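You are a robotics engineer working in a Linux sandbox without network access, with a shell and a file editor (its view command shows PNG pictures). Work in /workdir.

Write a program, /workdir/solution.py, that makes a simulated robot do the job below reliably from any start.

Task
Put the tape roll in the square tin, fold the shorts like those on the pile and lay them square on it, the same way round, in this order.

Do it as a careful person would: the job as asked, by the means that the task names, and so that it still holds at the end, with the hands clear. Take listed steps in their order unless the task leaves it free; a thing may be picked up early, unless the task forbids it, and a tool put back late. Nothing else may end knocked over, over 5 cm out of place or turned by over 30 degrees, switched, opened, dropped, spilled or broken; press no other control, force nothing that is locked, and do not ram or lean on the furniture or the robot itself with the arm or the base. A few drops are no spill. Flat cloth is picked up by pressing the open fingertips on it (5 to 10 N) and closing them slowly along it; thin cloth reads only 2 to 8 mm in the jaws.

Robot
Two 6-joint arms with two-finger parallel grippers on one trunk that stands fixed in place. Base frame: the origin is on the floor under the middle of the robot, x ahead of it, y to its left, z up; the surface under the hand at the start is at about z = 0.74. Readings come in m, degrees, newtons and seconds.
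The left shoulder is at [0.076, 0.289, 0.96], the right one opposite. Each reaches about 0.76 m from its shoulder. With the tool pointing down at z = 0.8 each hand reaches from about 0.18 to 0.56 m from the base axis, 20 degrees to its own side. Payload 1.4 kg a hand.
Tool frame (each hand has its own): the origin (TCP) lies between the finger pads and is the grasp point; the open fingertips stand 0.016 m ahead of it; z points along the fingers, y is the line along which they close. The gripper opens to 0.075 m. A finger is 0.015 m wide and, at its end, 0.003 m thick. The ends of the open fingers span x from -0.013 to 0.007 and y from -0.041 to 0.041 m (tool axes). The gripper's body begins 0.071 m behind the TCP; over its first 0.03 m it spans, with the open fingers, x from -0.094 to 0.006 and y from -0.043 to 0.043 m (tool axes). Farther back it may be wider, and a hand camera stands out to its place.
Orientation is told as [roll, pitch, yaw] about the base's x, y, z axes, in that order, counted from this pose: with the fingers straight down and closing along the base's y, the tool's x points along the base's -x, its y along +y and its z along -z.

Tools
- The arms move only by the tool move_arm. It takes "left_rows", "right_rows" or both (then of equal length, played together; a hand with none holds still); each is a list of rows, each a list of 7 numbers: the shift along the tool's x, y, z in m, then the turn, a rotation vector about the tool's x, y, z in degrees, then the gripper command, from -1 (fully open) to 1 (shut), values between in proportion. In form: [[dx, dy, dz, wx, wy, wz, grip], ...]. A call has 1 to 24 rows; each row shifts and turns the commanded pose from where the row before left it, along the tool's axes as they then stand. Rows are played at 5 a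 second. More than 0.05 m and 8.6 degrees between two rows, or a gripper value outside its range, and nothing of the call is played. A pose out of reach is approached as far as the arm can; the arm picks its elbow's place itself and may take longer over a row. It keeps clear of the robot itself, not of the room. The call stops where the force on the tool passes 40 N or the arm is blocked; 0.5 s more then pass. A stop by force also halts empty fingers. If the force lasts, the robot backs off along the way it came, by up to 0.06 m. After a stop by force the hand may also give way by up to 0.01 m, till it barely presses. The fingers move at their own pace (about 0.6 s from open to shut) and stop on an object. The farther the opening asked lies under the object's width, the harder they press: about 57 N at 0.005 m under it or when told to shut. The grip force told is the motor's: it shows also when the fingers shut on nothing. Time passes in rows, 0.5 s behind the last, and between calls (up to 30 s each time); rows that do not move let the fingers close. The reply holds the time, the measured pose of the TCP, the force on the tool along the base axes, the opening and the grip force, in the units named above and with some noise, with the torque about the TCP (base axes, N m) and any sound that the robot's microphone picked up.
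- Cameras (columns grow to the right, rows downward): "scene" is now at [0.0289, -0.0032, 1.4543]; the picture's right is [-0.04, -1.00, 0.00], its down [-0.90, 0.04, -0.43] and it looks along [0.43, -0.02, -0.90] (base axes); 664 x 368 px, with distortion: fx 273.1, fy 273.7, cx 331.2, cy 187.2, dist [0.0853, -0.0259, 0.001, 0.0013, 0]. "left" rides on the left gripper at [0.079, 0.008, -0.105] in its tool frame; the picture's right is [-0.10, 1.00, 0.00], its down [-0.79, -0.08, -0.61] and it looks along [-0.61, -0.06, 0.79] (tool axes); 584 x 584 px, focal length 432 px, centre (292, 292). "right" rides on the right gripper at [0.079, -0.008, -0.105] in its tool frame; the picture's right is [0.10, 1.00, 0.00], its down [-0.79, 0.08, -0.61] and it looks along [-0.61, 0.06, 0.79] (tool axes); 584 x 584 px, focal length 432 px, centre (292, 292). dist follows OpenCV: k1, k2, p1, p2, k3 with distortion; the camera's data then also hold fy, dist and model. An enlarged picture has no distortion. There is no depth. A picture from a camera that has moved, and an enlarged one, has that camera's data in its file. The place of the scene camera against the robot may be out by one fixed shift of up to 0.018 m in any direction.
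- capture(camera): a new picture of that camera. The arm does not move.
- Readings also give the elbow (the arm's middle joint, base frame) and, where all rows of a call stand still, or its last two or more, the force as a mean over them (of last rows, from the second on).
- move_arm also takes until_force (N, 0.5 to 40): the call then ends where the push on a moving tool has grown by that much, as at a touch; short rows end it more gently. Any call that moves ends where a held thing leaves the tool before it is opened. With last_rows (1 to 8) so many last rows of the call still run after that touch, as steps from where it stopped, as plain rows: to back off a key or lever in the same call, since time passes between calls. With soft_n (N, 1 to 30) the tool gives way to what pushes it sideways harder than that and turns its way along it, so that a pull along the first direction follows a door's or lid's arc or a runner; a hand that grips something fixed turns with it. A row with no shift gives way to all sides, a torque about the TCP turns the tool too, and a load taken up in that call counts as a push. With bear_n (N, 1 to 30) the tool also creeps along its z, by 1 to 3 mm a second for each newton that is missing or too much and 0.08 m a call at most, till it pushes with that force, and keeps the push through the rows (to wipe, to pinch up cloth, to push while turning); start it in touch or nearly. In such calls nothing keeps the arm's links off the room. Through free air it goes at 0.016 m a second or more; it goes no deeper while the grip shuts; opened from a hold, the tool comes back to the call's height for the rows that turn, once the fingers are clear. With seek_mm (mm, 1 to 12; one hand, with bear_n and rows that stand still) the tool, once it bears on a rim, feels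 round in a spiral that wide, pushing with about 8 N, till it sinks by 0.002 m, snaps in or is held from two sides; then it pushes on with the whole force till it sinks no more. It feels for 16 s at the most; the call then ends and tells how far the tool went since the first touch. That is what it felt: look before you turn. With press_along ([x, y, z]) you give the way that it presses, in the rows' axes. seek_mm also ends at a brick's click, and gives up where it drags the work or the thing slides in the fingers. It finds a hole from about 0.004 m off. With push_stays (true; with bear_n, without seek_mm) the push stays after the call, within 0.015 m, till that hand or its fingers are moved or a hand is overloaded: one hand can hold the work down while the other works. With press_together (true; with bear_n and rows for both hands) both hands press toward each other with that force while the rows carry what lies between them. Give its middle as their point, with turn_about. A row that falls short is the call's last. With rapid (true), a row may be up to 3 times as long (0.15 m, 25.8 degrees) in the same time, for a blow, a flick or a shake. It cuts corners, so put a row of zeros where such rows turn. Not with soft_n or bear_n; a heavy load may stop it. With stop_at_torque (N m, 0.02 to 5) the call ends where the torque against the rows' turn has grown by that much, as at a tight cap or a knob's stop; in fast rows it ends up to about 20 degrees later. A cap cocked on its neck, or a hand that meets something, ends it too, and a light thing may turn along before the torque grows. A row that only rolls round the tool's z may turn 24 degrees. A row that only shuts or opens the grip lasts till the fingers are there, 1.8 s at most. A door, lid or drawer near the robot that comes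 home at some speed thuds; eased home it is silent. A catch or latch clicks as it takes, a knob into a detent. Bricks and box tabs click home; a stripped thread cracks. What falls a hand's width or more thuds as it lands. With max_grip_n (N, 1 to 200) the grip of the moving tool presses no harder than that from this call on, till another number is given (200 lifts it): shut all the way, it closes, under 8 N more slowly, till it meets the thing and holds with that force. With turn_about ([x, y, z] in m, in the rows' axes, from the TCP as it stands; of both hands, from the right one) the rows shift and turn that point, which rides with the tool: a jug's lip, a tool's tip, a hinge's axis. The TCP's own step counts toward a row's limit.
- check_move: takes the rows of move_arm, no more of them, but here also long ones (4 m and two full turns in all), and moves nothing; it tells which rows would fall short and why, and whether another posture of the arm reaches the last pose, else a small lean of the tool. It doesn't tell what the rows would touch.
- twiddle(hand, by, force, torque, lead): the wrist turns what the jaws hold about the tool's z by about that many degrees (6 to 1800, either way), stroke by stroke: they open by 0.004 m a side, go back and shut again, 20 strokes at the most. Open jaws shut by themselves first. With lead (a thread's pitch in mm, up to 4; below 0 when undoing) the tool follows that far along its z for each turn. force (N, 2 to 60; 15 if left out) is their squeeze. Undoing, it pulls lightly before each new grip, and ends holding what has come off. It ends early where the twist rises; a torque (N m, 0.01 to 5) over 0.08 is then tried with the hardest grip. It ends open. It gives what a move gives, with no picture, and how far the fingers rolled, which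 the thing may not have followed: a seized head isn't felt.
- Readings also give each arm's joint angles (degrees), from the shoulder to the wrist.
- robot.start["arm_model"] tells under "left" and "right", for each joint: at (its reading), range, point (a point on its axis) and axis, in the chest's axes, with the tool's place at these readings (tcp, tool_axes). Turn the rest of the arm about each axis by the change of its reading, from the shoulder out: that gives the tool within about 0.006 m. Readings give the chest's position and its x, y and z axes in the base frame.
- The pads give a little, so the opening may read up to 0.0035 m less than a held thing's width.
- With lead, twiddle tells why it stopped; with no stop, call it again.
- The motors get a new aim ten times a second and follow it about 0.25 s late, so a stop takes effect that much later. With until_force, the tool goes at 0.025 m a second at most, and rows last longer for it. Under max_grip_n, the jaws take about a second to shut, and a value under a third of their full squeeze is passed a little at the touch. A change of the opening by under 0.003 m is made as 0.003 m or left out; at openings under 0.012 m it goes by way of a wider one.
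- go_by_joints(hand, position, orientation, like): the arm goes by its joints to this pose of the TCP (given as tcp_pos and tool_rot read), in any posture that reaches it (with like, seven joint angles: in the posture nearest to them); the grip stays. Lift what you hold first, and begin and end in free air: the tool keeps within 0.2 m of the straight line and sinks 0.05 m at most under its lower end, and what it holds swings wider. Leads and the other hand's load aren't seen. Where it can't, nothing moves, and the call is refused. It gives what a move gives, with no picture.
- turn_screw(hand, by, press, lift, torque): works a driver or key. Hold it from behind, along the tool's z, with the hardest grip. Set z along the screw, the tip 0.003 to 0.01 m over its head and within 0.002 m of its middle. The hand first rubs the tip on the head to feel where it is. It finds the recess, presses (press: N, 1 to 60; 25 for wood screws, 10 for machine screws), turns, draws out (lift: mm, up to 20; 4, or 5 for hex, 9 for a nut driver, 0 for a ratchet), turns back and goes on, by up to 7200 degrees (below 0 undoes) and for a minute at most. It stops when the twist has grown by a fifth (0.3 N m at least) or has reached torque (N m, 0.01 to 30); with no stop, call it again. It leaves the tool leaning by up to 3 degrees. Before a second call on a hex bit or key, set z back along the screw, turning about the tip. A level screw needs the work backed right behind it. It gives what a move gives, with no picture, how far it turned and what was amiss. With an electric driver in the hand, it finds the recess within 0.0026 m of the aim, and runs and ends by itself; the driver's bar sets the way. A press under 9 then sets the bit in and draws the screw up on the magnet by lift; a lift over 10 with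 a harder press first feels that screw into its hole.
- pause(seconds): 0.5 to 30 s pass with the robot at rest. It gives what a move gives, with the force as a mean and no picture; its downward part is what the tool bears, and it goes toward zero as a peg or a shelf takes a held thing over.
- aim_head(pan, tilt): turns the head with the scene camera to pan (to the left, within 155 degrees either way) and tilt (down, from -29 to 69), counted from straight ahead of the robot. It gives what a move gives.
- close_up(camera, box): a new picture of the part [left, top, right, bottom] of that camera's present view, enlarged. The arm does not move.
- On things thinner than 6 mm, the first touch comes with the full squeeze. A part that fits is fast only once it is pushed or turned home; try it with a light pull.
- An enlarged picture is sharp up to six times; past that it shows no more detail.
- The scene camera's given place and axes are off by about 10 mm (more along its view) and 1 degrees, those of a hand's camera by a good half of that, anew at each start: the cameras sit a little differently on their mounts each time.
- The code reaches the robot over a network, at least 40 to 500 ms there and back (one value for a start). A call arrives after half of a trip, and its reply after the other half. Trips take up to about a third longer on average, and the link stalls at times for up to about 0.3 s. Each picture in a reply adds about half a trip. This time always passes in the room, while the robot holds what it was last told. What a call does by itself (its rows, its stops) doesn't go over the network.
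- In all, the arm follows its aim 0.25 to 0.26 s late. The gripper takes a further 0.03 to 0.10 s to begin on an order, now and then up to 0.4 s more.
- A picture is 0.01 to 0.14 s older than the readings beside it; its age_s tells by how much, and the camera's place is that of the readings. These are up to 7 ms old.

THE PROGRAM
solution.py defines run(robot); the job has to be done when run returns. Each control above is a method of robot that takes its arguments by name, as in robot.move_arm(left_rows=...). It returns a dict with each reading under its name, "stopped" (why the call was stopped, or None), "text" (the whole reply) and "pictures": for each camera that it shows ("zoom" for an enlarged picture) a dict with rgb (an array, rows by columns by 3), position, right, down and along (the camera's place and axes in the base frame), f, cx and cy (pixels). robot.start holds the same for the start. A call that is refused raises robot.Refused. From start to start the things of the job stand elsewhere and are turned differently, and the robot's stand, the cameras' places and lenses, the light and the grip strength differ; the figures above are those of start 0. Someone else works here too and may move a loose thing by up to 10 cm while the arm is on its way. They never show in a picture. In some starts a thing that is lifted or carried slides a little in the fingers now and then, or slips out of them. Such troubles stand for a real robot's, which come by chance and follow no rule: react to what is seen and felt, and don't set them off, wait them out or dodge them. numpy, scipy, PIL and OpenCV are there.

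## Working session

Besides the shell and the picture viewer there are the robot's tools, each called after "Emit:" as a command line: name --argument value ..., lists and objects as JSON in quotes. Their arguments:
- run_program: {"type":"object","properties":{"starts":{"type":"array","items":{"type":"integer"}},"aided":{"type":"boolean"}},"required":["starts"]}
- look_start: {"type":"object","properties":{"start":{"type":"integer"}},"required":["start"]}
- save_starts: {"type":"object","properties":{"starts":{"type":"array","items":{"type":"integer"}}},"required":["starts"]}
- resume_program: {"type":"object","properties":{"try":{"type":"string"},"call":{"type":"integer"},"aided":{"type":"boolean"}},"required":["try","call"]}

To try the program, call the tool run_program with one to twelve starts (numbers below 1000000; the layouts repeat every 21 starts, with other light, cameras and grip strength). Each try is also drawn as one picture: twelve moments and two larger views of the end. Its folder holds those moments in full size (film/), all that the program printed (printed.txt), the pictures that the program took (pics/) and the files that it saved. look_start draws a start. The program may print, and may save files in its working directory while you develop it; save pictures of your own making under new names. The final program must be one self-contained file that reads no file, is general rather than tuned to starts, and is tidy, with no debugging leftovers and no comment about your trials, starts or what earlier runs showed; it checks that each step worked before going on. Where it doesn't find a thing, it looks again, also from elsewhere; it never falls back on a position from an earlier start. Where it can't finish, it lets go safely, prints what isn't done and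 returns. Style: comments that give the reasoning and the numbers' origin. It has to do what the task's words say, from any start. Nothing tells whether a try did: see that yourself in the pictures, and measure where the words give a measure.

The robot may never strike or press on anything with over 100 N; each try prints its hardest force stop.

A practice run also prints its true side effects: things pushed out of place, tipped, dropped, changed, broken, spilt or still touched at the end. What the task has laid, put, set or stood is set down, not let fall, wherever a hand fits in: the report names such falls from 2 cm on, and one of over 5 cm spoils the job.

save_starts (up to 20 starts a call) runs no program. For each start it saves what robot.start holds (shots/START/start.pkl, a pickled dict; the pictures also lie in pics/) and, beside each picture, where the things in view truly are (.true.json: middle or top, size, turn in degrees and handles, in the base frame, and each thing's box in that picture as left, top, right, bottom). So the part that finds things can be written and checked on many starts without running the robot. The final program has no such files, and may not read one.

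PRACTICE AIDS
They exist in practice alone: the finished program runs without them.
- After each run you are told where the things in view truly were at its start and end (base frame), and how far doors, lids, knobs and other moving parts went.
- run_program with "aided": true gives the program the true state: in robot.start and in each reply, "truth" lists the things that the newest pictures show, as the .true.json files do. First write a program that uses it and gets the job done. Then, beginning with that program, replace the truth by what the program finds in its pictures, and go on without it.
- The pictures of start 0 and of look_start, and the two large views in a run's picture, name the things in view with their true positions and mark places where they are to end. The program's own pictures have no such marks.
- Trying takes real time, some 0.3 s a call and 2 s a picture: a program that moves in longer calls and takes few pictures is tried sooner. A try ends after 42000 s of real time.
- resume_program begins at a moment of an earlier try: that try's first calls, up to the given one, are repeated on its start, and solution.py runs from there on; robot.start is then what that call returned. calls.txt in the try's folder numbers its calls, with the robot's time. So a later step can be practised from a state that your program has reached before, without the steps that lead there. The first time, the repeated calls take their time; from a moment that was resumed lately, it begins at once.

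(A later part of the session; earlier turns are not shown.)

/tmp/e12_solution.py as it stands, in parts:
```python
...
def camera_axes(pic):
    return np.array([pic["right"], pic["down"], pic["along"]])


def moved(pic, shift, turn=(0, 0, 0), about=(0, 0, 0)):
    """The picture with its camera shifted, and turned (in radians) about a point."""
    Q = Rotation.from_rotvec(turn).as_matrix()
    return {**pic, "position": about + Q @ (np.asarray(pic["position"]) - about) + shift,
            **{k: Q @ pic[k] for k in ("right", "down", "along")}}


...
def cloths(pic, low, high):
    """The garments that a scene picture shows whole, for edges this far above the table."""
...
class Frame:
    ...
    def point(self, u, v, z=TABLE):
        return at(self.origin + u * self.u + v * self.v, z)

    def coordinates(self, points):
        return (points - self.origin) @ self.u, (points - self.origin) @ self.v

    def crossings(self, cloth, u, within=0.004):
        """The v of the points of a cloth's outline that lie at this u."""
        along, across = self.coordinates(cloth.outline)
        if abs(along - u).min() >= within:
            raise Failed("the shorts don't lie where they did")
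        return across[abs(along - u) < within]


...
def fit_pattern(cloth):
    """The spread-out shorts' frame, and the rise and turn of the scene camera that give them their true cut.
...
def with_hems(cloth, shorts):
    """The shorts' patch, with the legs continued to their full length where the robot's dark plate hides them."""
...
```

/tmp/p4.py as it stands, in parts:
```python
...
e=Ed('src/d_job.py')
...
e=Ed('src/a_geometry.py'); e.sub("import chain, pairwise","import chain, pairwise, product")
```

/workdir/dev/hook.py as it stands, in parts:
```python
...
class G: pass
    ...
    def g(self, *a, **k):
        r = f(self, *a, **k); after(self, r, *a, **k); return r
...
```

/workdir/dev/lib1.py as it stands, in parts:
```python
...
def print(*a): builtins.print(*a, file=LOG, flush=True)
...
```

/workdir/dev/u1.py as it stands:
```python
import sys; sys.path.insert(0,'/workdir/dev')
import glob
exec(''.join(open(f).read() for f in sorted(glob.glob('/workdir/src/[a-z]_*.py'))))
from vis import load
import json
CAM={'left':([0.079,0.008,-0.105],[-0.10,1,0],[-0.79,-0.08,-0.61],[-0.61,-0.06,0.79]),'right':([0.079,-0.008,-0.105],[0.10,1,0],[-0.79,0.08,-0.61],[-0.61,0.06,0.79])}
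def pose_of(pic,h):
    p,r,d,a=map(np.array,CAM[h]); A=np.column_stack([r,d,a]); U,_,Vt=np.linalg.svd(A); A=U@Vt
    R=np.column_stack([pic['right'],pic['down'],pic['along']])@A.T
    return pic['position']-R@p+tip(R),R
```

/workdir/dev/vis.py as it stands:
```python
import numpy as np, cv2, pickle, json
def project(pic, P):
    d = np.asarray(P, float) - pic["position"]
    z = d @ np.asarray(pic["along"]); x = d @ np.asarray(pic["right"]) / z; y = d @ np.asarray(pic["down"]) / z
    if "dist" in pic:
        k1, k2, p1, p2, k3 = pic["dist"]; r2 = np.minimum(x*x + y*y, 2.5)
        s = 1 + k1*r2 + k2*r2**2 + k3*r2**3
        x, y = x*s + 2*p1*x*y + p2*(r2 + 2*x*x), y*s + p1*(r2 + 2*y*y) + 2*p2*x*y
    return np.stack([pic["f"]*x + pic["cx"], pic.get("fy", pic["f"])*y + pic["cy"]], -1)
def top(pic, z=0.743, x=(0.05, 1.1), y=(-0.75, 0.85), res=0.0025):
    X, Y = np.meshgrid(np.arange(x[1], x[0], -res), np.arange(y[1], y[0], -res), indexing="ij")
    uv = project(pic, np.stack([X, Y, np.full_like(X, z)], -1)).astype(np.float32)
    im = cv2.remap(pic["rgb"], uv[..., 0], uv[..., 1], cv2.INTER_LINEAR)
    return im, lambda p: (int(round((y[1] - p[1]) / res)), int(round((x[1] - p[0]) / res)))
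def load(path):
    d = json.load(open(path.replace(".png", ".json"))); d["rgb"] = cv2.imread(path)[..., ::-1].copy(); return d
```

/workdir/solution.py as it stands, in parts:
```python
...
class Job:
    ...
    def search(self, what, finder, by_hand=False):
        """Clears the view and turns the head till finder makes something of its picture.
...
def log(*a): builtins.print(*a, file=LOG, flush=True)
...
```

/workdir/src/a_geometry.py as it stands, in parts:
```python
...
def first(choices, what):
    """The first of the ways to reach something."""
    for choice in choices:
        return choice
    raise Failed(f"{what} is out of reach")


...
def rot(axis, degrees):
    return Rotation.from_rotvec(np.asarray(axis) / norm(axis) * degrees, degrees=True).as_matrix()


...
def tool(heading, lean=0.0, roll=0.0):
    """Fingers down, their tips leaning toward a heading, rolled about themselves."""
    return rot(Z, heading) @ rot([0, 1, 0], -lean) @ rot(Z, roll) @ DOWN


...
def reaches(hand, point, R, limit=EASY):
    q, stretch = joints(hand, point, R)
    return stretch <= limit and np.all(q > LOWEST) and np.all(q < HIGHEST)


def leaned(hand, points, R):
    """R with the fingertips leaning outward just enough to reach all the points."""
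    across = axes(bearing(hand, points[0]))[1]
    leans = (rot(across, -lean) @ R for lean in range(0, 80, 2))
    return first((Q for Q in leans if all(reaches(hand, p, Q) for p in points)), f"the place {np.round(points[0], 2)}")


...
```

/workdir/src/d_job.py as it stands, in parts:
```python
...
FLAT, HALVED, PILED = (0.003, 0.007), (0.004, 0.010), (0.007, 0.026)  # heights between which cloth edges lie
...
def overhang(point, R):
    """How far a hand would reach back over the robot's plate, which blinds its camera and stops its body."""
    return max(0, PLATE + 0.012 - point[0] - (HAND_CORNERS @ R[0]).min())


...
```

View /workdir/m0.png

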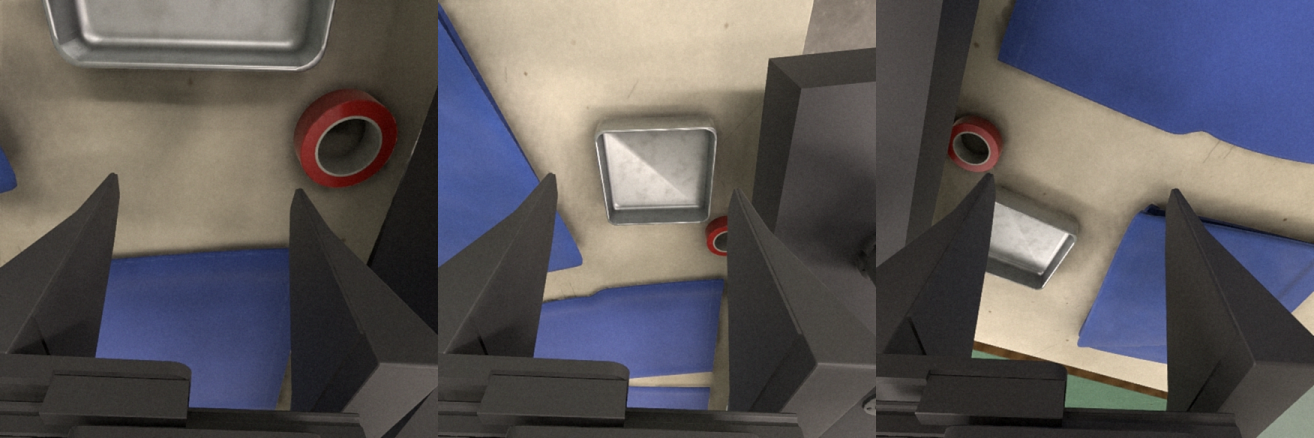

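```bash
cd /workdir; cat src/c_vision.py
```

```text
# -------------------------------------------------------------------- vision

LENGTH = 0.47  # of the shorts, from the waist edge to the hems
# Their cut: one half of the outline, (along, across) from the middle of the waist edge round to the crotch.
PATTERN = np.array([(0, 0), (0, 0.15), (0.009, 0.195), (-0.038, 0.196), (-0.1, 0.232), (-0.18, 0.264),
                    (-0.25, 0.28), (-0.283, 0.283), (-0.305, 0.298), (-LENGTH, 0.314), (-LENGTH, 0.036),
                    (-0.298, 0.017), (-0.281, 0)])
PLATE = 0.16  # the dark plate that carries the arms juts out this far, 0.11 above the table
CELL = 0.002  # of a top view: a little finer than the scene camera's pixels on the table


def project(pic, points):
    d = np.asarray(points, float) - pic["position"]
    depth = np.maximum(d @ pic["along"], 1e-3)
    x, y = d @ pic["right"] / depth, d @ pic["down"] / depth
    if "dist" in pic:
        k1, k2, p1, p2, k3 = pic["dist"]
        r2 = np.minimum(x * x + y * y, 2.5)  # outside the picture the polynomial would fold back
        s = 1 + k1 * r2 + k2 * r2 ** 2 + k3 * r2 ** 3
        x, y = x * s + 2 * p1 * x * y + p2 * (r2 + 2 * x * x), y * s + p1 * (r2 + 2 * y * y) + 2 * p2 * x * y
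    return np.stack([pic["f"] * x + pic["cx"], pic.get("fy", pic["f"]) * y + pic["cy"]], -1)


def ground(pic, pixels, z):
    """Where the rays through pixels of an undistorted picture meet the height z."""
    x, y = ((pixels - [pic["cx"], pic["cy"]]) / pic["f"]).T
    rays = pic["along"] + np.outer(x, pic["right"]) + np.outer(y, pic["down"])
    return pic["position"] + rays * ((z - pic["position"][2]) / np.minimum(rays[:, 2], -1e-3))[:, None]


def on_table(pic):
    """The place on the table for each pixel."""
    shape = pic["rgb"].shape
    return ground(pic, np.indices(shape[:2])[::-1].reshape(2, -1).T, TABLE).reshape(shape)


def camera_axes(pic):
    return np.array([pic["right"], pic["down"], pic["along"]])


def moved(pic, shift, turn=(0, 0, 0), about=(0, 0, 0)):
    """The picture with its camera shifted, and turned (in radians) about a point."""
    Q = Rotation.from_rotvec(turn).as_matrix()
    return {**pic, "position": about + Q @ (np.asarray(pic["position"]) - about) + shift,
            **{k: Q @ pic[k] for k in ("right", "down", "along")}}


def channels(rgb):
    return np.moveaxis(cv2.GaussianBlur(np.asarray(rgb, np.float32), (0, 0), 0.8), -1, 0)


def blue(rgb):
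    """Cloth. The colour tests are ratios, for any light, with a floor against grain."""
    r, g, b = channels(rgb)
    return np.uint8(b - np.maximum(r, g) > 7 + 0.11 * b)


def red(rgb):
    r, g, b = channels(rgb)
    return np.uint8(r - np.maximum(g, b) > 8 + 0.3 * r)


def square(size):
    return np.ones((size, size), np.uint8)


class TopView:
    """A picture redrawn from above, as if all in it lay at the height z."""

    def __init__(self, pic, z, low=(0.05, -0.7), high=(1.05, 0.8)):
        self.pic, self.low = pic, np.array(low[:2])
        X, Y = np.meshgrid(np.arange(low[0], high[0], CELL), np.arange(low[1], high[1], CELL))
        pixels = np.float32(project(pic, np.stack([X, Y, np.full_like(X, z)], -1)))
        self.seen = cv2.remap(pic.get("free", np.ones(pic["rgb"].shape[:2], np.uint8)), pixels, None, cv2.INTER_NEAREST)
        self.rgb = cv2.remap(np.float32(pic["rgb"]), pixels, None, cv2.INTER_LINEAR)

    def cell(self, points):
        return (np.asarray(points)[..., :2] - self.low) / CELL

    def place(self, cells):
        xy = self.low + np.asarray(cells, float) * CELL
        return np.concatenate([xy, np.zeros_like(xy[..., :1])], -1)


def find_tape(pic, **region):
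    """The middle of the red ring, 0.05 across and 0.019 high, or None."""
    view = TopView(pic, TABLE + 0.01, **region)
    rings = cv2.findContours(red(view.rgb), cv2.RETR_EXTERNAL, cv2.CHAIN_APPROX_NONE)[0]
    found = []
    for ring in rings:
        m = cv2.moments(cv2.convexHull(ring))
        area = m["m00"] * CELL ** 2  # 0.002 from above, more with its side in view
        if 0.0012 < area < 0.0045 and cv2.minEnclosingCircle(ring)[1] * CELL < 0.045:
            found.append((abs(area - 0.0025), view.place([m["m10"] / m["m00"], m["m01"] / m["m00"]])))
    return min(found, key=lambda f: f[0])[1] if found else None


def find_tin(pic, least, **region):
    """The middle and heading of the tin, or None.

    Its colour is much like the table's, so it is found by its rim: four edges
    in a square of 0.108, 0.03 up, round a plain floor. Four clear edges score 1.
    """
    view = TopView(pic, TABLE + 0.03, **region)
    usable = cv2.erode(view.seen & ~(blue(view.rgb) | red(view.rgb)), square(7))
    gy, gx = np.gradient(np.log(channels(view.rgb)[0] + 15) / 0.05)
    X, Y = np.meshgrid(*[np.arange(-40, 41) * CELL] * 2)

    def mean(contrast, where):
        return cv2.filter2D(np.float32(np.tanh(np.maximum(contrast, 0)) * usable), -1,
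                            np.float32(where / where.sum()), borderType=cv2.BORDER_CONSTANT).clip(0)

    clutter = mean(np.hypot(gx, gy), np.hypot(X, Y) < 0.03)
    best = None
    for heading in range(-45, 45, 5):
        sides = [mean(abs(c * gx + s * gy) - abs(c * gy - s * gx),
                      (abs(c * X + s * Y - 0.054) < 0.0026) & (abs(c * Y - s * X) < 0.046))
                 for c, s, _ in (axes(heading + a)[0] for a in (0, 90, 180, 270))]
        _, score, _, cell = cv2.minMaxLoc(np.mean(np.sqrt(sides), axis=0) ** 2 - 0.5 * clutter)
        if score > least:
            least, best = score, (view.place(cell), heading)
    return best


class Cloth:
    """A patch of cloth in a scene picture, taken as an upright slab between two heights."""

    def __init__(self, view, contour, levels):
        self.view, self.levels = view, levels
        self.outline = view.place(contour[:, 0])
        self.area = cv2.contourArea(contour) * CELL ** 2
        self.mask = mask = cv2.drawContours(np.zeros_like(view.seen), [contour], 0, 1, -1)
        outside, inside = (cv2.distanceTransform(m, cv2.DIST_L2, cv2.DIST_MASK_PRECISE) for m in (1 - mask, mask))
        self.field = cv2.GaussianBlur(outside - inside, (0, 0), 1.0) * CELL

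    def distance(self, points):
        """How far the points lie outside the outline; below 0 inside."""
        cells = self.view.cell(points)[:, ::-1]
        within = np.clip(cells, 0, np.array(self.field.shape) - 1)
        return map_coordinates(self.field, within.T, order=1) + norm(cells - within) * CELL


def cloths(pic, low, high):
    """The garments that a scene picture shows whole, for edges this far above the table."""
    views = [TopView(pic, TABLE + z) for z in (low, high)]
    mask = cv2.morphologyEx(blue(views[0].rgb) & blue(views[1].rgb), cv2.MORPH_OPEN, square(3))
    found = [Cloth(views[0], c, (TABLE + low, TABLE + high))
             for c in cv2.findContours(mask, cv2.RETR_EXTERNAL, cv2.CHAIN_APPROX_NONE)[0]
             if cv2.contourArea(c) * CELL ** 2 > 0.04]  # folded shorts cover 0.07 square metres
    return [c for c in found if views[0].seen[cv2.dilate(c.mask, square(5)) > 0].all()]


def edge(outline, out, start, end):
    """A point on the outline's side that faces `out`, between two fractions of its breadth, and its normal."""
    along = outline @ np.cross(Z, out)
    cuts = along.min() + np.ptp(along) * np.linspace(start, end, 16)
    strips = (outline[(along >= a) & (along <= b)] for a, b in zip(cuts, cuts[1:]))
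    points = np.array([strip[np.argmax(strip @ out)] for strip in strips if len(strip)])
    dx, dy, x, y = cv2.fitLine(np.float32(points[:, :2] * 1000), cv2.DIST_HUBER, 0, 0.01, 0.001)[:, 0]
    normal = np.array([dy, -dx, 0], float)
    return np.array([x, y, 0]) / 1000, normal * np.sign(normal @ out)


class Frame:
    """Level axes that lie with a garment: u toward the waistband, v to the left."""

    def __init__(self, cloth, origin, heading):
        self.cloth, self.origin, self.heading = cloth, origin, heading
        self.u, self.v = axes(heading)

    def point(self, u, v, z=TABLE):
        return at(self.origin + u * self.u + v * self.v, z)

    def coordinates(self, points):
        return (points - self.origin) @ self.u, (points - self.origin) @ self.v

    def crossings(self, cloth, u, within=0.004):
        """The v of the points of a cloth's outline that lie at this u."""
        along, across = self.coordinates(cloth.outline)
        if abs(along - u).min() >= within:
            raise Failed("the shorts don't lie where they did")
        return across[abs(along - u) < within]


def pile_frame(cloth):
    """From the pile's near left corner, where its two folds meet.

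    The heading comes from the left and far sides: the near one also shows the lower pair.
    """
    outline = cloth.outline
    u, v = axes(min(range(-44, 45), key=lambda a: np.prod(np.ptp(outline @ np.transpose(axes(a)), axis=0))))
    near, _ = edge(outline, -u, 0.1, 0.8)
    left, to_left = edge(outline, v, 0.15, 0.85)
    _, ahead = edge(outline, u, 0.5, 0.92)  # the waistband is the left part of the far side
    heading = (heading_of(to_left) - 90 + heading_of(ahead)) / 2
    u, v = axes(heading)
    return Frame(cloth, (near @ u) * u + (left @ v) * v, heading)


def fit_pattern(cloth):
    """The spread-out shorts' frame, and the rise and turn of the scene camera that give them their true cut.

    Uncorrected, that camera's errors stretch or shrink lengths on the table by some per cent.
    """
    camera = cloth.view.pic["position"]
    rays = cloth.outline[::8] + cloth.levels[0] * Z - camera
    corners, sides = PATTERN[:-1], np.diff(PATTERN, axis=0)

    def mismatch(x):
        turned = Rotation.from_rotvec(at(x[4:], 0)).apply(rays)
        points = camera + turned * (rays[:, 2:] - x[3]) / turned[:, 2:]
        along, across = Frame(cloth, at(x, 0), x[2]).coordinates(points)
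        offsets = np.c_[along, abs(across)][:, None] - corners
        feet = np.clip((offsets * sides).sum(-1) / norm(sides) ** 2, 0, 1)[..., None] * sides
        return np.r_[norm(offsets - feet).min(axis=1), 0.1 * x[3:]]

    waist, ahead = edge(cloth.outline, axes(0)[0], 0.38, 0.62)
    x = [*waist[:2], heading_of(ahead), 0, 0, 0]
    for stray in (0.01, 0.002):  # hidden or rumpled parts lie farther off, and count little
        x = least_squares(mismatch, x, x_scale=[1, 1, 100, 1, 1, 1], loss="cauchy", f_scale=stray).x
    return Frame(cloth, at(x, 0), x[2]), x[3], at(x[4:], 0)


def with_hems(cloth, shorts):
    """The shorts' patch, with the legs continued to their full length where the robot's dark plate hides them."""
    view = cloth.view
    bright = channels(view.rgb).min(axis=0)
    hidden = np.uint8(bright < 0.5 * np.median(bright[cv2.dilate(cloth.mask, square(21)) > cloth.mask]))
    hidden = cv2.dilate(cv2.morphologyEx(hidden & ~blue(view.rgb), cv2.MORPH_OPEN, square(11)), square(9))
    rows, columns = np.indices(hidden.shape)
    u, v = shorts.coordinates(view.place(np.stack([columns, rows], -1)))
    mask = cloth.mask.copy()
    strips = np.round(v / CELL)
    legs = np.unique(strips[(mask > 0) & (cv2.dilate(hidden, square(7)) > 0)])
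    mask[(hidden > 0) & np.isin(strips, legs) & (u > -LENGTH) & (u < -LENGTH / 2)] = 1
    return Cloth(view, max(cv2.findContours(mask, cv2.RETR_EXTERNAL, cv2.CHAIN_APPROX_NONE)[0], key=len), cloth.levels)


def mount_error(pic, point, R):
    """How far a hand's camera sits from its given place (tool axes), or None.

    It is the shift that puts the open fingertips where they show against cloth.
    """
    tips = np.array([point - tip(R) + R @ [0.007, y, 0.016] for y in (-0.039, 0.039)])
    bright = channels(pic["rgb"]).max(axis=0)
    cloth = cv2.medianBlur(blue(pic["rgb"]), 5)
    if not cloth.any():
        return None
    dark = cv2.morphologyEx(np.uint8(bright < np.median(bright[cloth > 0])) & ~cloth, cv2.MORPH_OPEN, square(7))
    seen = []
    for corner in project(pic, tips).astype(int) - 80:  # a centimetre of error is about 30 pixels
        window = dark[corner[1]:corner[1] + 200, corner[0]:corner[0] + 160]
        _, labels, stats, _ = cv2.connectedComponentsWithStats(window)
        if len(stats) < 2:
            return None
        rows, columns = np.nonzero(labels == 1 + np.argmax(stats[1:, cv2.CC_STAT_AREA]))
        seen.append(corner + [columns[rows < rows.min() + 4].mean(), rows.min() - 1])
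    fit = least_squares(lambda d: (project(moved(pic, R @ d), tips) - seen).ravel(), np.zeros(3), x_scale=0.01)
    return fit.x if abs(fit.fun).max() < 8 else None


def free_view(pic, point, R, opening):
    """The part of a hand's picture that its fingers and its body leave free."""
    def pixels(corners):
        return project(pic, point - tip(R) + np.array(corners) @ R.T).astype(np.int32)

    free = np.zeros(pic["rgb"].shape[:2], np.uint8)
    free[4:pixels([[0.006, 0, -0.045]])[0, 1], 4:-4] = 1
    finger = np.array([[0.007, 0.037, 0.016], [0.007, 0.042, 0.016], [-0.013, 0.036, 0.016],
                       [-0.05, 0.034, -0.06], [0.007, 0.066, -0.045]]) - [0, (OPEN - opening) / 2, 0]
    for side in (-1, 1):
        hull = cv2.convexHull(pixels(finger * [1, side, 1]))
        cv2.polylines(cv2.fillPoly(free, [hull], 0), [hull], True, 0, 30)
    return free


def cloth_mask(pic):
    """The cloth in a hand's picture, and where it could show."""
    cloth = cv2.medianBlur(blue(pic["rgb"]), 7)
    bright = channels(pic["rgb"]).max(axis=0)
    bright /= np.percentile(bright[cloth > 0], 70) if cloth.any() else 255
    hidden = PLATE + (0.07 if pic["position"][0] < PLATE + 0.04 else -0.04)  # seen from behind, it hides more
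    plate = np.uint8((bright < 0.7) & (on_table(pic)[..., 0] < hidden)) & ~cloth
    free = pic["free"] & ~cv2.dilate(cv2.morphologyEx(plate, cv2.MORPH_OPEN, square(17)), square(21))
    # Deep shade on cloth and the gaps between its layers are too dark to show a colour.
    cloth |= (bright < 0.2) & cv2.dilate(cloth, square(61))
    cloth |= cv2.morphologyEx(cloth, cv2.MORPH_CLOSE, square(31)) & (bright < 0.5)
    patches = cv2.connectedComponents(free & ~cloth)[1]
    cloth |= (np.bincount(patches.ravel(), (bright < 0.5).ravel() - 0.9) > 0)[patches]
    patches = cv2.connectedComponents(cv2.morphologyEx(cloth & free, cv2.MORPH_CLOSE, square(9)))[1]
    large = np.bincount(patches.ravel(), blue(pic["rgb"]).ravel()) > 2000  # not the blue specks about the room
    return np.uint8(large[patches] & (patches > 0)), cv2.erode(free, square(5))


def fringe(pic, point):
    """How many pixels of cloth show between the lifted fingertips and the bare table.

    A held edge is drawn in to the jaws; a ply that they have missed hangs far below them.
    """
    column, row = project(pic, point).astype(int)
    cloth = cv2.morphologyEx(cv2.medianBlur(blue(pic["rgb"]), 7), cv2.MORPH_CLOSE, square(11))[:row - 10]
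    patches = cv2.connectedComponents(1 - cloth)[1]
    bare = np.argwhere(np.isin(patches, patches[0]) & (patches > 0))
    return norm(bare - [row, column]).min(initial=row)


def locate(pic, point, R, garments, likely=(0.02, 0.02, 0.009, 0.045, 0.045, 0.055)):
    """The true pose, among the scene picture's garments, of a hand that reads (point, R), or None.

    The hand is shifted, and turned about its wrist, where most of its error
    arises, till the cloth's edges in its picture fall on their outlines.
    The likely sizes of shift and turn are in m and radians.
    """
    cloth, free = cloth_mask(pic)
    wrist = point - (HAND + WRIST / 2) * R[:, 2]

    def sample(mask, spacing):
        pixels = np.argwhere(mask)[:, ::-1]
        return pixels[np.unique(pixels // spacing @ [1000, 1], return_index=True)[1]]

    def distance(error, pixels):
        """From the outlines, against the doubt that grows with slant (for the cloth's height) and range."""
        camera = moved(pic, *np.split(error * likely, 2), wrist)
        rays = ground(camera, pixels, TABLE) - camera["position"]
        doubt = 0.001 + 0.003 * norm(rays[:, :2]) / abs(rays[:, 2]) + 0.005 * np.minimum(norm(rays), 0.6)
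        return np.min([g.distance(ground(camera, pixels, z)) for g in garments for z in g.levels], axis=0) / doubt

    area, rim = sample(free, 20), sample((cv2.dilate(cloth, square(3)) - cloth) & free, 10)
    if len(rim) < 25:
        return None
    sign = np.where(cloth[area[:, 1], area[:, 0]], 1, -1)

    def refined(error):
        """Neighbours on an edge err alike, so each counts half; the arctangent mutes strays, gently at first."""
        for reach in (2, 1):
            fit = least_squares(lambda e: np.r_[reach * np.arctan(distance(e, rim) / 2 / reach), e], error, max_nfev=20)
            error = fit.x
        return fit

    # An outline with steps in it nearly fits in several ways, so the best of many guesses are all followed up.
    guesses = sorted(np.random.default_rng(0).normal(size=(400, 6)) * [1.5, 1.5, 1, 1, 1, 1],
                     key=lambda error: np.clip(distance(error, area) * sign, 0, 3).sum() + error @ error)
    fit = min(map(refined, guesses[:12]), key=lambda f: f.cost)
    shift, turn = np.split(fit.x * likely, 2)
    Q = Rotation.from_rotvec(turn).as_matrix()
    fitting = np.mean(abs(distance(fit.x, rim)) < 1.5)
    effect = np.c_[np.eye(3), np.cross(np.eye(3), point - wrist).T] * likely
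    unsure = np.sqrt(np.diag(effect @ np.linalg.inv(fit.jac.T @ fit.jac) @ effect.T))  # large along a lone edge
    return (wrist + shift + Q @ (point - wrist), Q @ R) if fitting > 0.7 and unsure.max() < 0.009 else None
```

```bash
cd /workdir; ls -d runs/*start324 runs/*start366 runs/*start345 runs/*start387; for s in 366 345 335 398 331 412; do echo == $s; grep -vE "^at|re \(|notch" runs/095_start$s/log.txt | sed -n '/withdraw/,/folded/p' | cut -c1-200; done; ls runs/095_start366
```

```text
runs/085_start324
runs/090_start324
runs/091_start345
runs/092_start366
runs/094_start387
runs/095_start324
runs/095_start345
runs/095_start366
runs/095_start387
== 366
  withdraw 39
    locate (11,18,-2)
    locate (13,19,-2)
  sight l(-15,-22,-2)(-2,0,-3)
    locate (17,-8,-1)
    locate (18,-9,0)
  sight l(-20,7,-3)(1,1,-3)
  pinch l w=6.0 d=(2,4,4) r=[1 0 0]
folded HL(2.0,-30.3,1.9) HR(0.1,-31.8,0.2) WR(48.0,-19.7,0.5) WL(48.6,-15.5,1.4) N(47.8,0.2,0.3) top 0.766 0.53 w (749,749)
== 345
  withdraw 43
    locate (3,17,-2)
    locate None
    locate (2,18,-2)
  sight l(-3,-22,-1)(-1,-0,-1)
    locate (6,-10,4)
  sight l(-7,7,-7)(1,2,-2)
  pinch l w=6.8 d=(4,6,7) r=[1 0 0]
folded HL(2.0,-33.2,1.6) HR(0.2,-31.8,0.2) WR(48.0,-19.5,0.5) WL(48.0,-17.6,1.1) N(47.4,0.0,1.4) top 0.769 0.51 w (745,749)
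== 335
  withdraw 41
    locate (9,-1,0)
  sight l(-10,-3,-3)(-0,1,1)
    locate (12,-12,1)
    locate (12,-12,1)
  sight l(-13,9,-6)(1,1,1)
    stop 65.5 stopped in row 14 (left hand): the held thing left the tool; the commanded pose is now the measured one [0.7, 0.7, 1.2] [0.7, -0.2, 0.4]
    stop 67.5 stopped in row 3 (left hand): the held thing left the tool; the commanded pose is now the measured one [1.7, 0.1, 0.8] [-1.1, 0.3, -0.1]
  pinch l w=2.4 d=(-1,-9,7) r=[-2  0  0]
folded HL(1.2,-30.5,2.2) HR(0.1,-31.9,0.2) WR(48.1,-19.8,0.5) WL(47.9,-17.2,1.2) N(47.7,-0.0,0.9) top 0.768 0.51 w (748,750)
== 398
  withdraw 46
    locate (-6,4,-1)
  sight l(4,-6,-1)(0,0,2)
    locate (-4,-7,-0)
  sight l(3,3,-4)(1,0,1)
  pinch l w=6.1 d=(-1,-10,5) r=[-2  0  0]
folded HL(1.9,-30.9,2.2) HR(0.1,-31.9,0.2) WR(48.1,-19.8,0.5) WL(47.8,-17.1,1.4) N(47.6,0.1,1.0) top 0.77 0.51 w (749,746)
== 331
  withdraw 40
    locate (17,17,-2)
    locate (20,17,-1)
  sight l(-21,-19,-2)(-1,2,4)
    locate (17,-7,-0)
    locate (17,-7,2)
  sight l(-18,3,-4)(0,1,4)
  pinch l w=5.5 d=(1,-8,4) r=[-2  0  0]
folded HL(0.6,-32.6,1.3) HR(0.2,-31.8,0.2) WR(48.0,-19.7,0.4) WL(47.1,-18.3,1.2) N(47.3,-0.7,2.2) top 0.773 0.51 w (750,750)
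== 412
  withdraw 44
    locate (-1,23,-2)
    locate (-0,24,-2)
  sight l(-2,-26,-1)(-1,0,3)
    locate None
    locate None
    locate (-9,-1,-1)
  sight l(7,-0,2)(0,-1,3)
  pinch l w=2.3 d=(5,-1,4) r=[ 0 -1  0]
folded HL(-0.5,-30.3,1.7) HR(0.2,-31.8,0.2) WR(47.9,-19.5,0.5) WL(46.6,-19.1,1.6) N(47.5,-0.7,2.1) top 0.771 0.51 w (747,751)
calls.txt
film
film.png
log.txt
pics
printed.txt
solution.py
```

```bash
cd /workdir; cat dev/hem4.py | head -50; cat > /tmp/b.py <<'E'
exec(open('/workdir/dev/u1.py').read())
import pickle
def plan(first):
    _,rise,turn=fit_pattern(max(cloths(moved(first,0),*FLAT),key=lambda c:c.area)); turn=camera_axes(first)@turn
    pic=moved(first,rise*Z,turn@camera_axes(first),first['position'])
    flat=max(cloths(pic,*FLAT),key=lambda c:c.area); shorts=fit_pattern(flat)[0]; g=with_hems(flat,shorts)
    u = shorts.coordinates(g.outline)[0].min() + 0.07
    half = np.ptp(shorts.crossings(g, u)) / 2 - 0.012
    start, end = shorts.point(u, half), shorts.point(u - 0.007, 0.010 - half)
    grips = (rot(shorts.u, -3) @ tool(shorts.heading, lean) for lean in range(0, 45, 3))
    R = first_((R for R in grips if reaches("left", start - 0.02 * Z, R)), "the left hem")
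    oh=overhang(end - 0.02 * shorts.u, R)
    Q = leaned("left", [end - 0.06 * shorts.v], rot(shorts.v, oh / 0.004) @ R)
    return dict(u=u,start=start,end=end,oh=oh,Rz=[R[:,2]@shorts.u,R[:,2]@shorts.v],Qz=[Q[:,2]@shorts.u,Q[:,2]@shorts.v],Qy=[Q[:,1]@shorts.u,Q[2,1]],heading=shorts.heading)
first_=first
out={}
for d in sorted(glob.glob('runs/09[0-5]_start*')):
    k=int(d.split('start')[1])%21
    if k in out: continue
    out[k]=plan(load(sorted(glob.glob(d+'/pics/*scene.png'))[1]))
pickle.dump(out,open('dev/plan1.pkl','wb'))
for k in sorted(out): print(k,{a:np.round(b,3).tolist() for a,b in out[k].items()})
E
python /tmp/b.py
```

```text
exec(open('/workdir/dev/u1.py').read())
for d in sorted(glob.glob(f'runs/{sys.argv[1]}_start*')):
    sc=sorted(glob.glob(d+'/pics/*scene.png'))
    first_=load(sc[1]); _,rise,turn=fit_pattern(max(cloths(moved(first_,0),*FLAT),key=lambda c:c.area)); turn=camera_axes(first_)@turn
    fix=lambda p: moved(p,rise*Z,turn@camera_axes(p),p['position'])
    pile=pile_frame(min(cloths(fix(load(sc[-3])),*PILED),key=lambda c:c.area)); J=Job.__new__(Job); J.scene_picture=lambda: fix(load(sc[-2]))
    print(d[-3:],round(100*J.side_offset(pile),1),end='; ')
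0 {'u': -0.402, 'start': [0.365, 0.492, 0.74], 'end': [0.335, -0.09, 0.74], 'oh': 0, 'Rz': [0.0, -0.052], 'Qz': [0.076, -0.168], 'Qy': [0.008, -0.168], 'heading': -2.209}
1 {'u': -0.402, 'start': [0.367, 0.546, 0.74], 'end': [0.334, -0.034, 0.74], 'oh': 0, 'Rz': [0.0, -0.052], 'Qz': [0.0, -0.052], 'Qy': [0.0, -0.052], 'heading': -2.596}
2 {'u': -0.401, 'start': [0.397, 0.549, 0.74], 'end': [0.263, -0.017, 0.74], 'oh': 0.007, 'Rz': [0.0, -0.052], 'Qz': [-0.032, -0.052], 'Qy': [-0.002, -0.052], 'heading': -12.576}
3 {'u': -0.401, 'start': [0.287, 0.479, 0.74], 'end': [0.248, -0.101, 0.74], 'oh': 0.026, 'Rz': [0.0, -0.052], 'Qz': [-0.111, -0.052], 'Qy': [-0.006, -0.052], 'heading': -3.19}
4 {'u': -0.402, 'start': [0.367, 0.573, 0.74], 'end': [0.323, -0.006, 0.74], 'oh': 0, 'Rz': [-0.0, -0.052], 'Qz': [-0.0, -0.052], 'Qy': [-0.0, -0.052], 'heading': -3.643}
5 {'u': -0.4, 'start': [0.296, 0.574, 0.74], 'end': [0.272, -0.006, 0.74], 'oh': 0.002, 'Rz': [-0.0, -0.052], 'Qz': [-0.007, -0.052], 'Qy': [-0.0, -0.052], 'heading': -1.694}
6 {'u': -0.402, 'start': [0.354, 0.447, 0.74], 'end': [0.364, -0.133, 0.74], 'oh': 0, 'Rz': [-0.0, -0.052], 'Qz': [0.17, -0.345], 'Qy': [0.035, -0.345], 'heading': 1.733}
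7 {'u': -0.401, 'start': [0.29, 0.593, 0.74], 'end': [0.387, 0.019, 0.74], 'oh': 0, 'Rz': [0.0, -0.052], 'Qz': [0.0, -0.052], 'Qy': [0.0, -0.052], 'heading': 10.313}
8 {'u': -0.402, 'start': [0.24, 0.58, 0.74], 'end': [0.37, 0.011, 0.74], 'oh': 0, 'Rz': [-0.0, -0.052], 'Qz': [-0.0, -0.052], 'Qy': [0.0, -0.052], 'heading': 13.554}
9 {'u': -0.401, 'start': [0.283, 0.464, 0.74], 'end': [0.247, -0.116, 0.74], 'oh': 0.026, 'Rz': [0.0, -0.052], 'Qz': [-0.086, -0.116], 'Qy': [-0.004, -0.116], 'heading': -2.886}
10 {'u': -0.403, 'start': [0.348, 0.561, 0.74], 'end': [0.324, -0.021, 0.74], 'oh': 0, 'Rz': [0.0, -0.052], 'Qz': [0.0, -0.052], 'Qy': [-0.0, -0.052], 'heading': -1.706}
11 {'u': -0.4, 'start': [0.321, 0.6, 0.74], 'end': [0.333, 0.017, 0.74], 'oh': 0, 'Rz': [0.0, -0.052], 'Qz': [0.0, -0.052], 'Qy': [-0.0, -0.052], 'heading': 1.887}
12 {'u': -0.402, 'start': [0.352, 0.526, 0.74], 'end': [0.393, -0.053, 0.74], 'oh': 0, 'Rz': [-0.0, -0.052], 'Qz': [0.098, -0.195], 'Qy': [0.012, -0.194], 'heading': 4.76}
13 {'u': -0.403, 'start': [0.238, 0.478, 0.74], 'end': [0.286, -0.101, 0.74], 'oh': 0, 'Rz': [-0.0, -0.052], 'Qz': [0.013, -0.085], 'Qy': [0.001, -0.085], 'heading': 5.423}
14 {'u': -0.402, 'start': [0.358, 0.524, 0.74], 'end': [0.351, -0.056, 0.74], 'oh': 0, 'Rz': [0.0, -0.052], 'Qz': [0.04, -0.109], 'Qy': [0.003, -0.109], 'heading': -0.046}
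15 {'u': -0.402, 'start': [0.427, 0.449, 0.74], 'end': [0.292, -0.118, 0.74], 'oh': 0, 'Rz': [0.0, -0.052], 'Qz': [0.084, -0.162], 'Qy': [0.009, -0.162], 'heading': -12.717}
16 {'u': -0.403, 'start': [0.32, 0.456, 0.74], 'end': [0.261, -0.124, 0.74], 'oh': 0.012, 'Rz': [-0.0, -0.052], 'Qz': [-0.003, -0.145], 'Qy': [0.002, -0.145], 'heading': -5.055}
17 {'u': -0.401, 'start': [0.353, 0.542, 0.74], 'end': [0.262, -0.033, 0.74], 'oh': 0.01, 'Rz': [-0.0, -0.052], 'Qz': [-0.042, -0.052], 'Qy': [-0.002, -0.052], 'heading': -8.241}
18 {'u': -0.401, 'start': [0.298, 0.512, 0.74], 'end': [0.285, -0.07, 0.74], 'oh': 0, 'Rz': [0.0, -0.052], 'Qz': [0.0, -0.052], 'Qy': [-0.0, -0.052], 'heading': -0.63}
19 {'u': -0.401, 'start': [0.343, 0.587, 0.74], 'end': [0.388, 0.006, 0.74], 'oh': 0, 'Rz': [0.0, -0.052], 'Qz': [0.0, -0.052], 'Qy': [0.0, -0.052], 'heading': 5.156}
20 {'u': -0.403, 'start': [0.298, 0.477, 0.74], 'end': [0.237, -0.102, 0.74], 'oh': 0.036, 'Rz': [0.0, -0.052], 'Qz': [-0.14, -0.083], 'Qy': [-0.007, -0.083], 'heading': -5.293}
```

```bash
cd /workdir; cat > dev/fold1.py <<'E'
import glob,re,pickle,numpy as np,collections
P=pickle.load(open('/workdir/dev/plan1.pkl','rb'))
rows=[]
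for d in sorted(glob.glob('/workdir/runs/*_start*')):
    try: s=open(d+'/solution.py').read(); l=open(d+'/log.txt').read()
    except: continue
    m=re.search(r'end -= ([^#\n]*)',s); f=re.search(r'^folded (.*)',l,re.M); e=re.search(r'start, end = shorts.point\(u, half\), ([^#\n]*)',s)
    if not f or not e: continue
    C={a:np.array(eval(b)) for a,b in re.findall(r'(\w+)(\([^)]*\))',f.group(1))}
    k=int(d.split('start')[1])%21
    rows.append((d.split('/')[-1],k,(m and m.group(1).strip(),e.group(1).strip()),C['HL'][0]-C['HR'][0],C['HL'][1]-C['HR'][1],C['WL'][1]-C['WR'][1],C['WL'][0]-C['WR'][0],C['N'][2]))
if __name__=='__main__':
  for v in dict.fromkeys(r[2] for r in rows):
    R=[r for r in rows if r[2]==v]; print(v,R[0][0],R[-1][0],len(R))
    if len(R)<10: continue
    for k in sorted({r[1] for r in R},key=lambda k:P[k]['Qz'][0]):
        X=np.array([r[3:] for r in R if r[1]==k]); print('  L',k,np.round(P[k]['Qz'],2),'ahead',X[:,0].round(1),'gap',X[:,2].round(1))
E
python dev/fold1.py | tail -75
```

```text
  L 18 [ 0.   -0.05] ahead [0.] gap [-0.1]
  L 11 [ 0.   -0.05] ahead [-1.] gap [-1.8]
  L 1 [ 0.   -0.05] ahead [-1.] gap [1.]
  L 10 [ 0.   -0.05] ahead [0.] gap [1.3]
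  L 19 [ 0.   -0.05] ahead [0.4] gap [1.1]
  L 7 [ 0.   -0.05] ahead [0.1 0. ] gap [1.4 2.5]
  L 13 [ 0.01 -0.08] ahead [-0.5 -0.8] gap [-0.9  2.5]
  L 14 [ 0.04 -0.11] ahead [-0.7 -0.2] gap [-1.2 -0.4]
  L 0 [ 0.08 -0.17] ahead [1.8] gap [2.3]
  L 15 [ 0.08 -0.16] ahead [1.4] gap [2.7]
  L 12 [ 0.1  -0.19] ahead [0.7 1.1] gap [3.7 2. ]
  L 6 [ 0.17 -0.35] ahead [0.9 0.7] gap [1.2 1.5]
(None, 'shorts.point(u - 0.01, 0.007 - half)') 029_start147 030_start187 23
  L 3 [-0.11 -0.05] ahead [0.2 0.9] gap [1.3 1.3]
  L 17 [-0.04 -0.05] ahead [0.3] gap [1.1]
  L 2 [-0.03 -0.05] ahead [0.5] gap [1.7]
  L 5 [-0.01 -0.05] ahead [-0.8] gap [0.6]
  L 16 [-0.   -0.14] ahead [0.2] gap [0.8]
  L 8 [-0.   -0.05] ahead [0.  0.8] gap [0.5 1. ]
  L 4 [-0.   -0.05] ahead [0.6] gap [1.8]
  L 18 [ 0.   -0.05] ahead [0.8] gap [3.2]
  L 11 [ 0.   -0.05] ahead [-0.1] gap [0.4]
  L 1 [ 0.   -0.05] ahead [0.] gap [0.9]
  L 10 [ 0.   -0.05] ahead [0.5] gap [-0.1]
  L 19 [ 0.   -0.05] ahead [-0.1] gap [1.9]
  L 13 [ 0.01 -0.08] ahead [-1.3 -0.6] gap [1.  0.9]
  L 14 [ 0.04 -0.11] ahead [0.2] gap [0.]
  L 0 [ 0.08 -0.17] ahead [1.6 1.4] gap [2.5 2.1]
  L 15 [ 0.08 -0.16] ahead [1.5] gap [2.1]
  L 12 [ 0.1  -0.19] ahead [1.] gap [1.6]
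  L 6 [ 0.17 -0.35] ahead [2.  3.8] gap [3.2 2.5]
(None, 'shorts.point(u - 0.007, 0.008 - half)') 031_start172 037_start271 62
  L 3 [-0.11 -0.05] ahead [0.3 0.4] gap [3.3 5.6]
  L 9 [-0.09 -0.12] ahead [0.2 1.9 1.7] gap [0.2 3.  2.8]
  L 17 [-0.04 -0.05] ahead [0.6 1.3] gap [0.9 2.9]
  L 2 [-0.03 -0.05] ahead [0.3 0.1] gap [1.1 1.1]
  L 5 [-0.01 -0.05] ahead [ 0.2  0.4 -0.1] gap [1.7 1.2 1.5]
  L 16 [-0.   -0.14] ahead [1.  1.3] gap [3. 2.]
  L 8 [-0.   -0.05] ahead [-0.6  0.8  0.6] gap [0.5 2.2 1.4]
  L 4 [-0.   -0.05] ahead [1.  0.8 0.  0.8] gap [2.1 3.1 1.  2.2]
  L 18 [ 0.   -0.05] ahead [-0.1 -0.3] gap [-0.2  1.9]
  L 11 [ 0.   -0.05] ahead [-0.7 -0.1] gap [0.5 1.4]
  L 1 [ 0.   -0.05] ahead [-0.3 -0.6 -0.2] gap [0.1 0.1 0.6]
  L 10 [ 0.   -0.05] ahead [0.8 0.3] gap [3.2 0.8]
  L 19 [ 0.   -0.05] ahead [-0.5  0.4  0.4  0.1] gap [-0.1  2.6  1.8  1.2]
  L 7 [ 0.   -0.05] ahead [-0.2 -0.3  0.6] gap [1.7 1.  1.7]
  L 13 [ 0.01 -0.08] ahead [-0.3 -0.2 -0.3 -0.6] gap [-0.4  0.5  0.6 -0.4]
  L 14 [ 0.04 -0.11] ahead [0.3 0.5] gap [0.6 1.2]
  L 0 [ 0.08 -0.17] ahead [1.7 2.6 1.4 1.4] gap [3.2 1.7 2.2 3.3]
  L 15 [ 0.08 -0.16] ahead [1.3 1.1 1.3] gap [1.8 2.  2. ]
  L 12 [ 0.1  -0.19] ahead [1.  0.5 0.6 1.2 2.1 1.4] gap [2.6 2.1 2.1 2.7 3.6 2.1]
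  L 6 [ 0.17 -0.35] ahead [1.6 2.6 1.6 1.8 1.6 2.6] gap [2.6 3.9 3.4 2.5 2.9 3.7]
(None, 'shorts.point(u - 0.007, 0.010 - half)') 040_start280 043_start281 6
('0.1 * (Q - R)[:, 2] @ shorts.u * shorts.u', 'shorts.point(u - 0.007, 0.010 - half)') 059_start180 090_start335 32
  L 20 [-0.14 -0.08] ahead [1.1 0.5] gap [2.1 1.6]
  L 3 [-0.11 -0.05] ahead [0.4] gap [1.7]
  L 9 [-0.09 -0.12] ahead [1.6] gap [3.1]
  L 17 [-0.04 -0.05] ahead [0.1] gap [1.2]
  L 16 [-0.   -0.14] ahead [1.] gap [2.3]
  L 8 [-0.   -0.05] ahead [ 0.5  0.7  0.1 -0.1  0.6  0.5] gap [2.  1.2 1.5 2.  1.9 2.5]
  L 19 [ 0.   -0.05] ahead [ 0.1 -0.1 -0.3  0.1  0.3  0.5] gap [0.7 1.4 1.3 1.  2.  0.3]
  L 7 [ 0.   -0.05] ahead [ 0.2 -0.1  0.3 -0.1  0.2 -0.9] gap [1.7 1.1 1.5 1.5 1.  0.5]
  L 0 [ 0.08 -0.17] ahead [1.2] gap [1.5]
  L 15 [ 0.08 -0.16] ahead [0.5] gap [1.4]
  L 12 [ 0.1  -0.19] ahead [0.3 0.7 0.1] gap [1.4 1.1 1.3]
  L 6 [ 0.17 -0.35] ahead [-0.3  1.3  0.1] gap [1.4 3.9 1.3]
('0.15 * (Q - R)[:, 2] @ shorts.u * shorts.u', 'shorts.point(u - 0.007, 0.010 - half)') 095_start331 095_start412 11
  L 20 [-0.14 -0.08] ahead [1.1 1.8] gap [2.6 2.7]
  L 3 [-0.11 -0.05] ahead [0.4] gap [0.5]
  L 9 [-0.09 -0.12] ahead [1.8 1.9 1.9] gap [1.9 4.2 4.2]
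  L 16 [-0.   -0.14] ahead [0.4] gap [1.4]
  L 4 [-0.   -0.05] ahead [0.8] gap [3.1]
  L 11 [ 0.   -0.05] ahead [-0.2] gap [1.3]
  L 1 [ 0.   -0.05] ahead [0.6] gap [1.6]
  L 13 [ 0.01 -0.08] ahead [-0.7] gap [0.4]
```

```bash
cd /workdir; for r in 085 090 095; do echo == $r; sed -n '1,/folded/p' runs/${r}_start324/log.txt | grep -v locate | cut -c1-220; done; grep -n "by_hand" runs/085_start324/solution.py runs/090_start324/solution.py | cut -c1-200; echo; sed -n '1,/folded/p' runs/095_start387/log.txt | cut -c1-260
```

```text
== 085
== 090
pile 9 0.3476 -0.2183 11.0848
  mount 19 [-1.4  0.5 -0.3] {'l': '(16,3,-10)', 'r': '(-2,5,5)'}
  pick True (241,-211,744) 0.049
  place (258,-326,748) 0.049 39.2
  withdraw 46
  sight l(-10,-20,-2)(-1,0,-2)
  sight l(-24,11,-3)(1,2,-3)
  pinch l w=5.9 d=(4,9,4) r=[2 0 0]
    stop 85.3 stopped in row 3 (left hand): the held thing left the tool; the commanded pose is now the measured one [0.4, 0.0, 0.3] [0.0, 1.1, 0.3]
  withdraw 98 the left leg slipped out of the fingers
  sight l(-11,-18,-2)(-1,0,-3)
  sight l(-24,10,-2)(1,2,-3)
  pinch l w=2.2 d=(-5,-2,2) r=[-1  2  0]
folded HL(1.9,-31.4,1.8) HR(0.3,-31.7,0.2) WR(47.9,-19.3,0.6) WL(48.3,-16.2,1.1) N(47.5,0.5,0.6) top 0.767 0.51 w (750,601)
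== 095
pile 9 0.3476 -0.2183 11.0848
  mount 20 [-1.4  0.5 -0.3] {'l': '(16,4,-10)', 'r': '(-2,6,5)'}
  PLAY failed 24.6 None [('right hand out of reach, approached as far as the arm can', "row 2 (row 2: the arm would meet the robot's body; short by 0.014 m and 0.0 degrees)")]
  pick False (225,-220,795) 0.075
  withdraw 32
  withdraw 62 can't see the tape roll and the tin
runs/085_start324/solution.py:722:    def search(self, what, finder, by_hand=False):
runs/085_start324/solution.py:736:        for y, heading in ((-0.42, 80), (-0.12, -70)) if by_hand else ():
runs/085_start324/solution.py:822:            tape, tin, garments = self.search("the tape roll and the tin", finder, by_hand=True)
runs/090_start324/solution.py:729:    def search(self, what, finder, by_hand=False):
runs/090_start324/solution.py:743:        for y, heading in ((-0.42, 80), (-0.12, -70)) if by_hand else ():
runs/090_start324/solution.py:829:            tape, tin, garments = self.search("the tape roll and the tin", finder, by_hand=True)

pile 9 0.3476 -0.2183 11.0848
  mount 9 [ 0.7  0.7 -0.4] {'l': '(3,3,-5)', 'r': '(6,-8,3)'}
  pick True (240,-209,742) 0.0493
    stop 28.7 stopped in row 4 (right hand): the held thing left the tool; the commanded pose is now the measured one [0.0, 0.1, -0.1] [0.7, 0.4, 0.3]
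  PLAY failed 28.7 stopped in row 4 (right hand): the held thing left the tool; the commanded pose is now the measured one []
  place (236,-212,788) 0.0192 28.7
  withdraw 35
  pick True (257,-211,744) 0.048
  place (261,-327,748) 0.048 55.7
  withdraw 62
    locate None
    locate None
    locate (-4,15,-1)
  sight l(4,-17,-2)(-1,-0,-2)
    locate (5,-11,1)
  sight l(-5,7,-4)(1,1,-2)
  pinch l w=5.7 d=(2,9,4) r=[2 0 0]
    stop 96.8 stopped in row 3 (left hand): the held thing left the tool; the commanded pose is now the measured one [0.3, 0.3, -0.4] [1.1, -0.2, -0.3]
  withdraw 108 the left leg slipped out of the fingers
    locate (2,14,-0)
    locate (7,15,-1)
  sight l(-5,-17,-3)(-1,0,-3)
    locate (5,-13,0)
    locate (5,-14,1)
  sight l(-6,13,-3)(1,1,-2)
  pinch l w=1.8 d=(2,6,3) r=[1 0 0]
  PLAY failed 150.3 None [('left hand out of reach, approached as far as the arm can', "row 9 (row 9: the arm would meet the robot's body; short by 0.004 m and 6.0 degrees)")]
folded HL(2.0,-30.2,0.9) HR(0.1,-31.7,0.3) WR(48.0,-19.7,0.5) WL(48.6,-15.5,1.4) N(47.9,0.2,0.2) top 0.766 0.54 w (750,600)sed: can't read runs/085_start324/log.txt: No such file or directory
```

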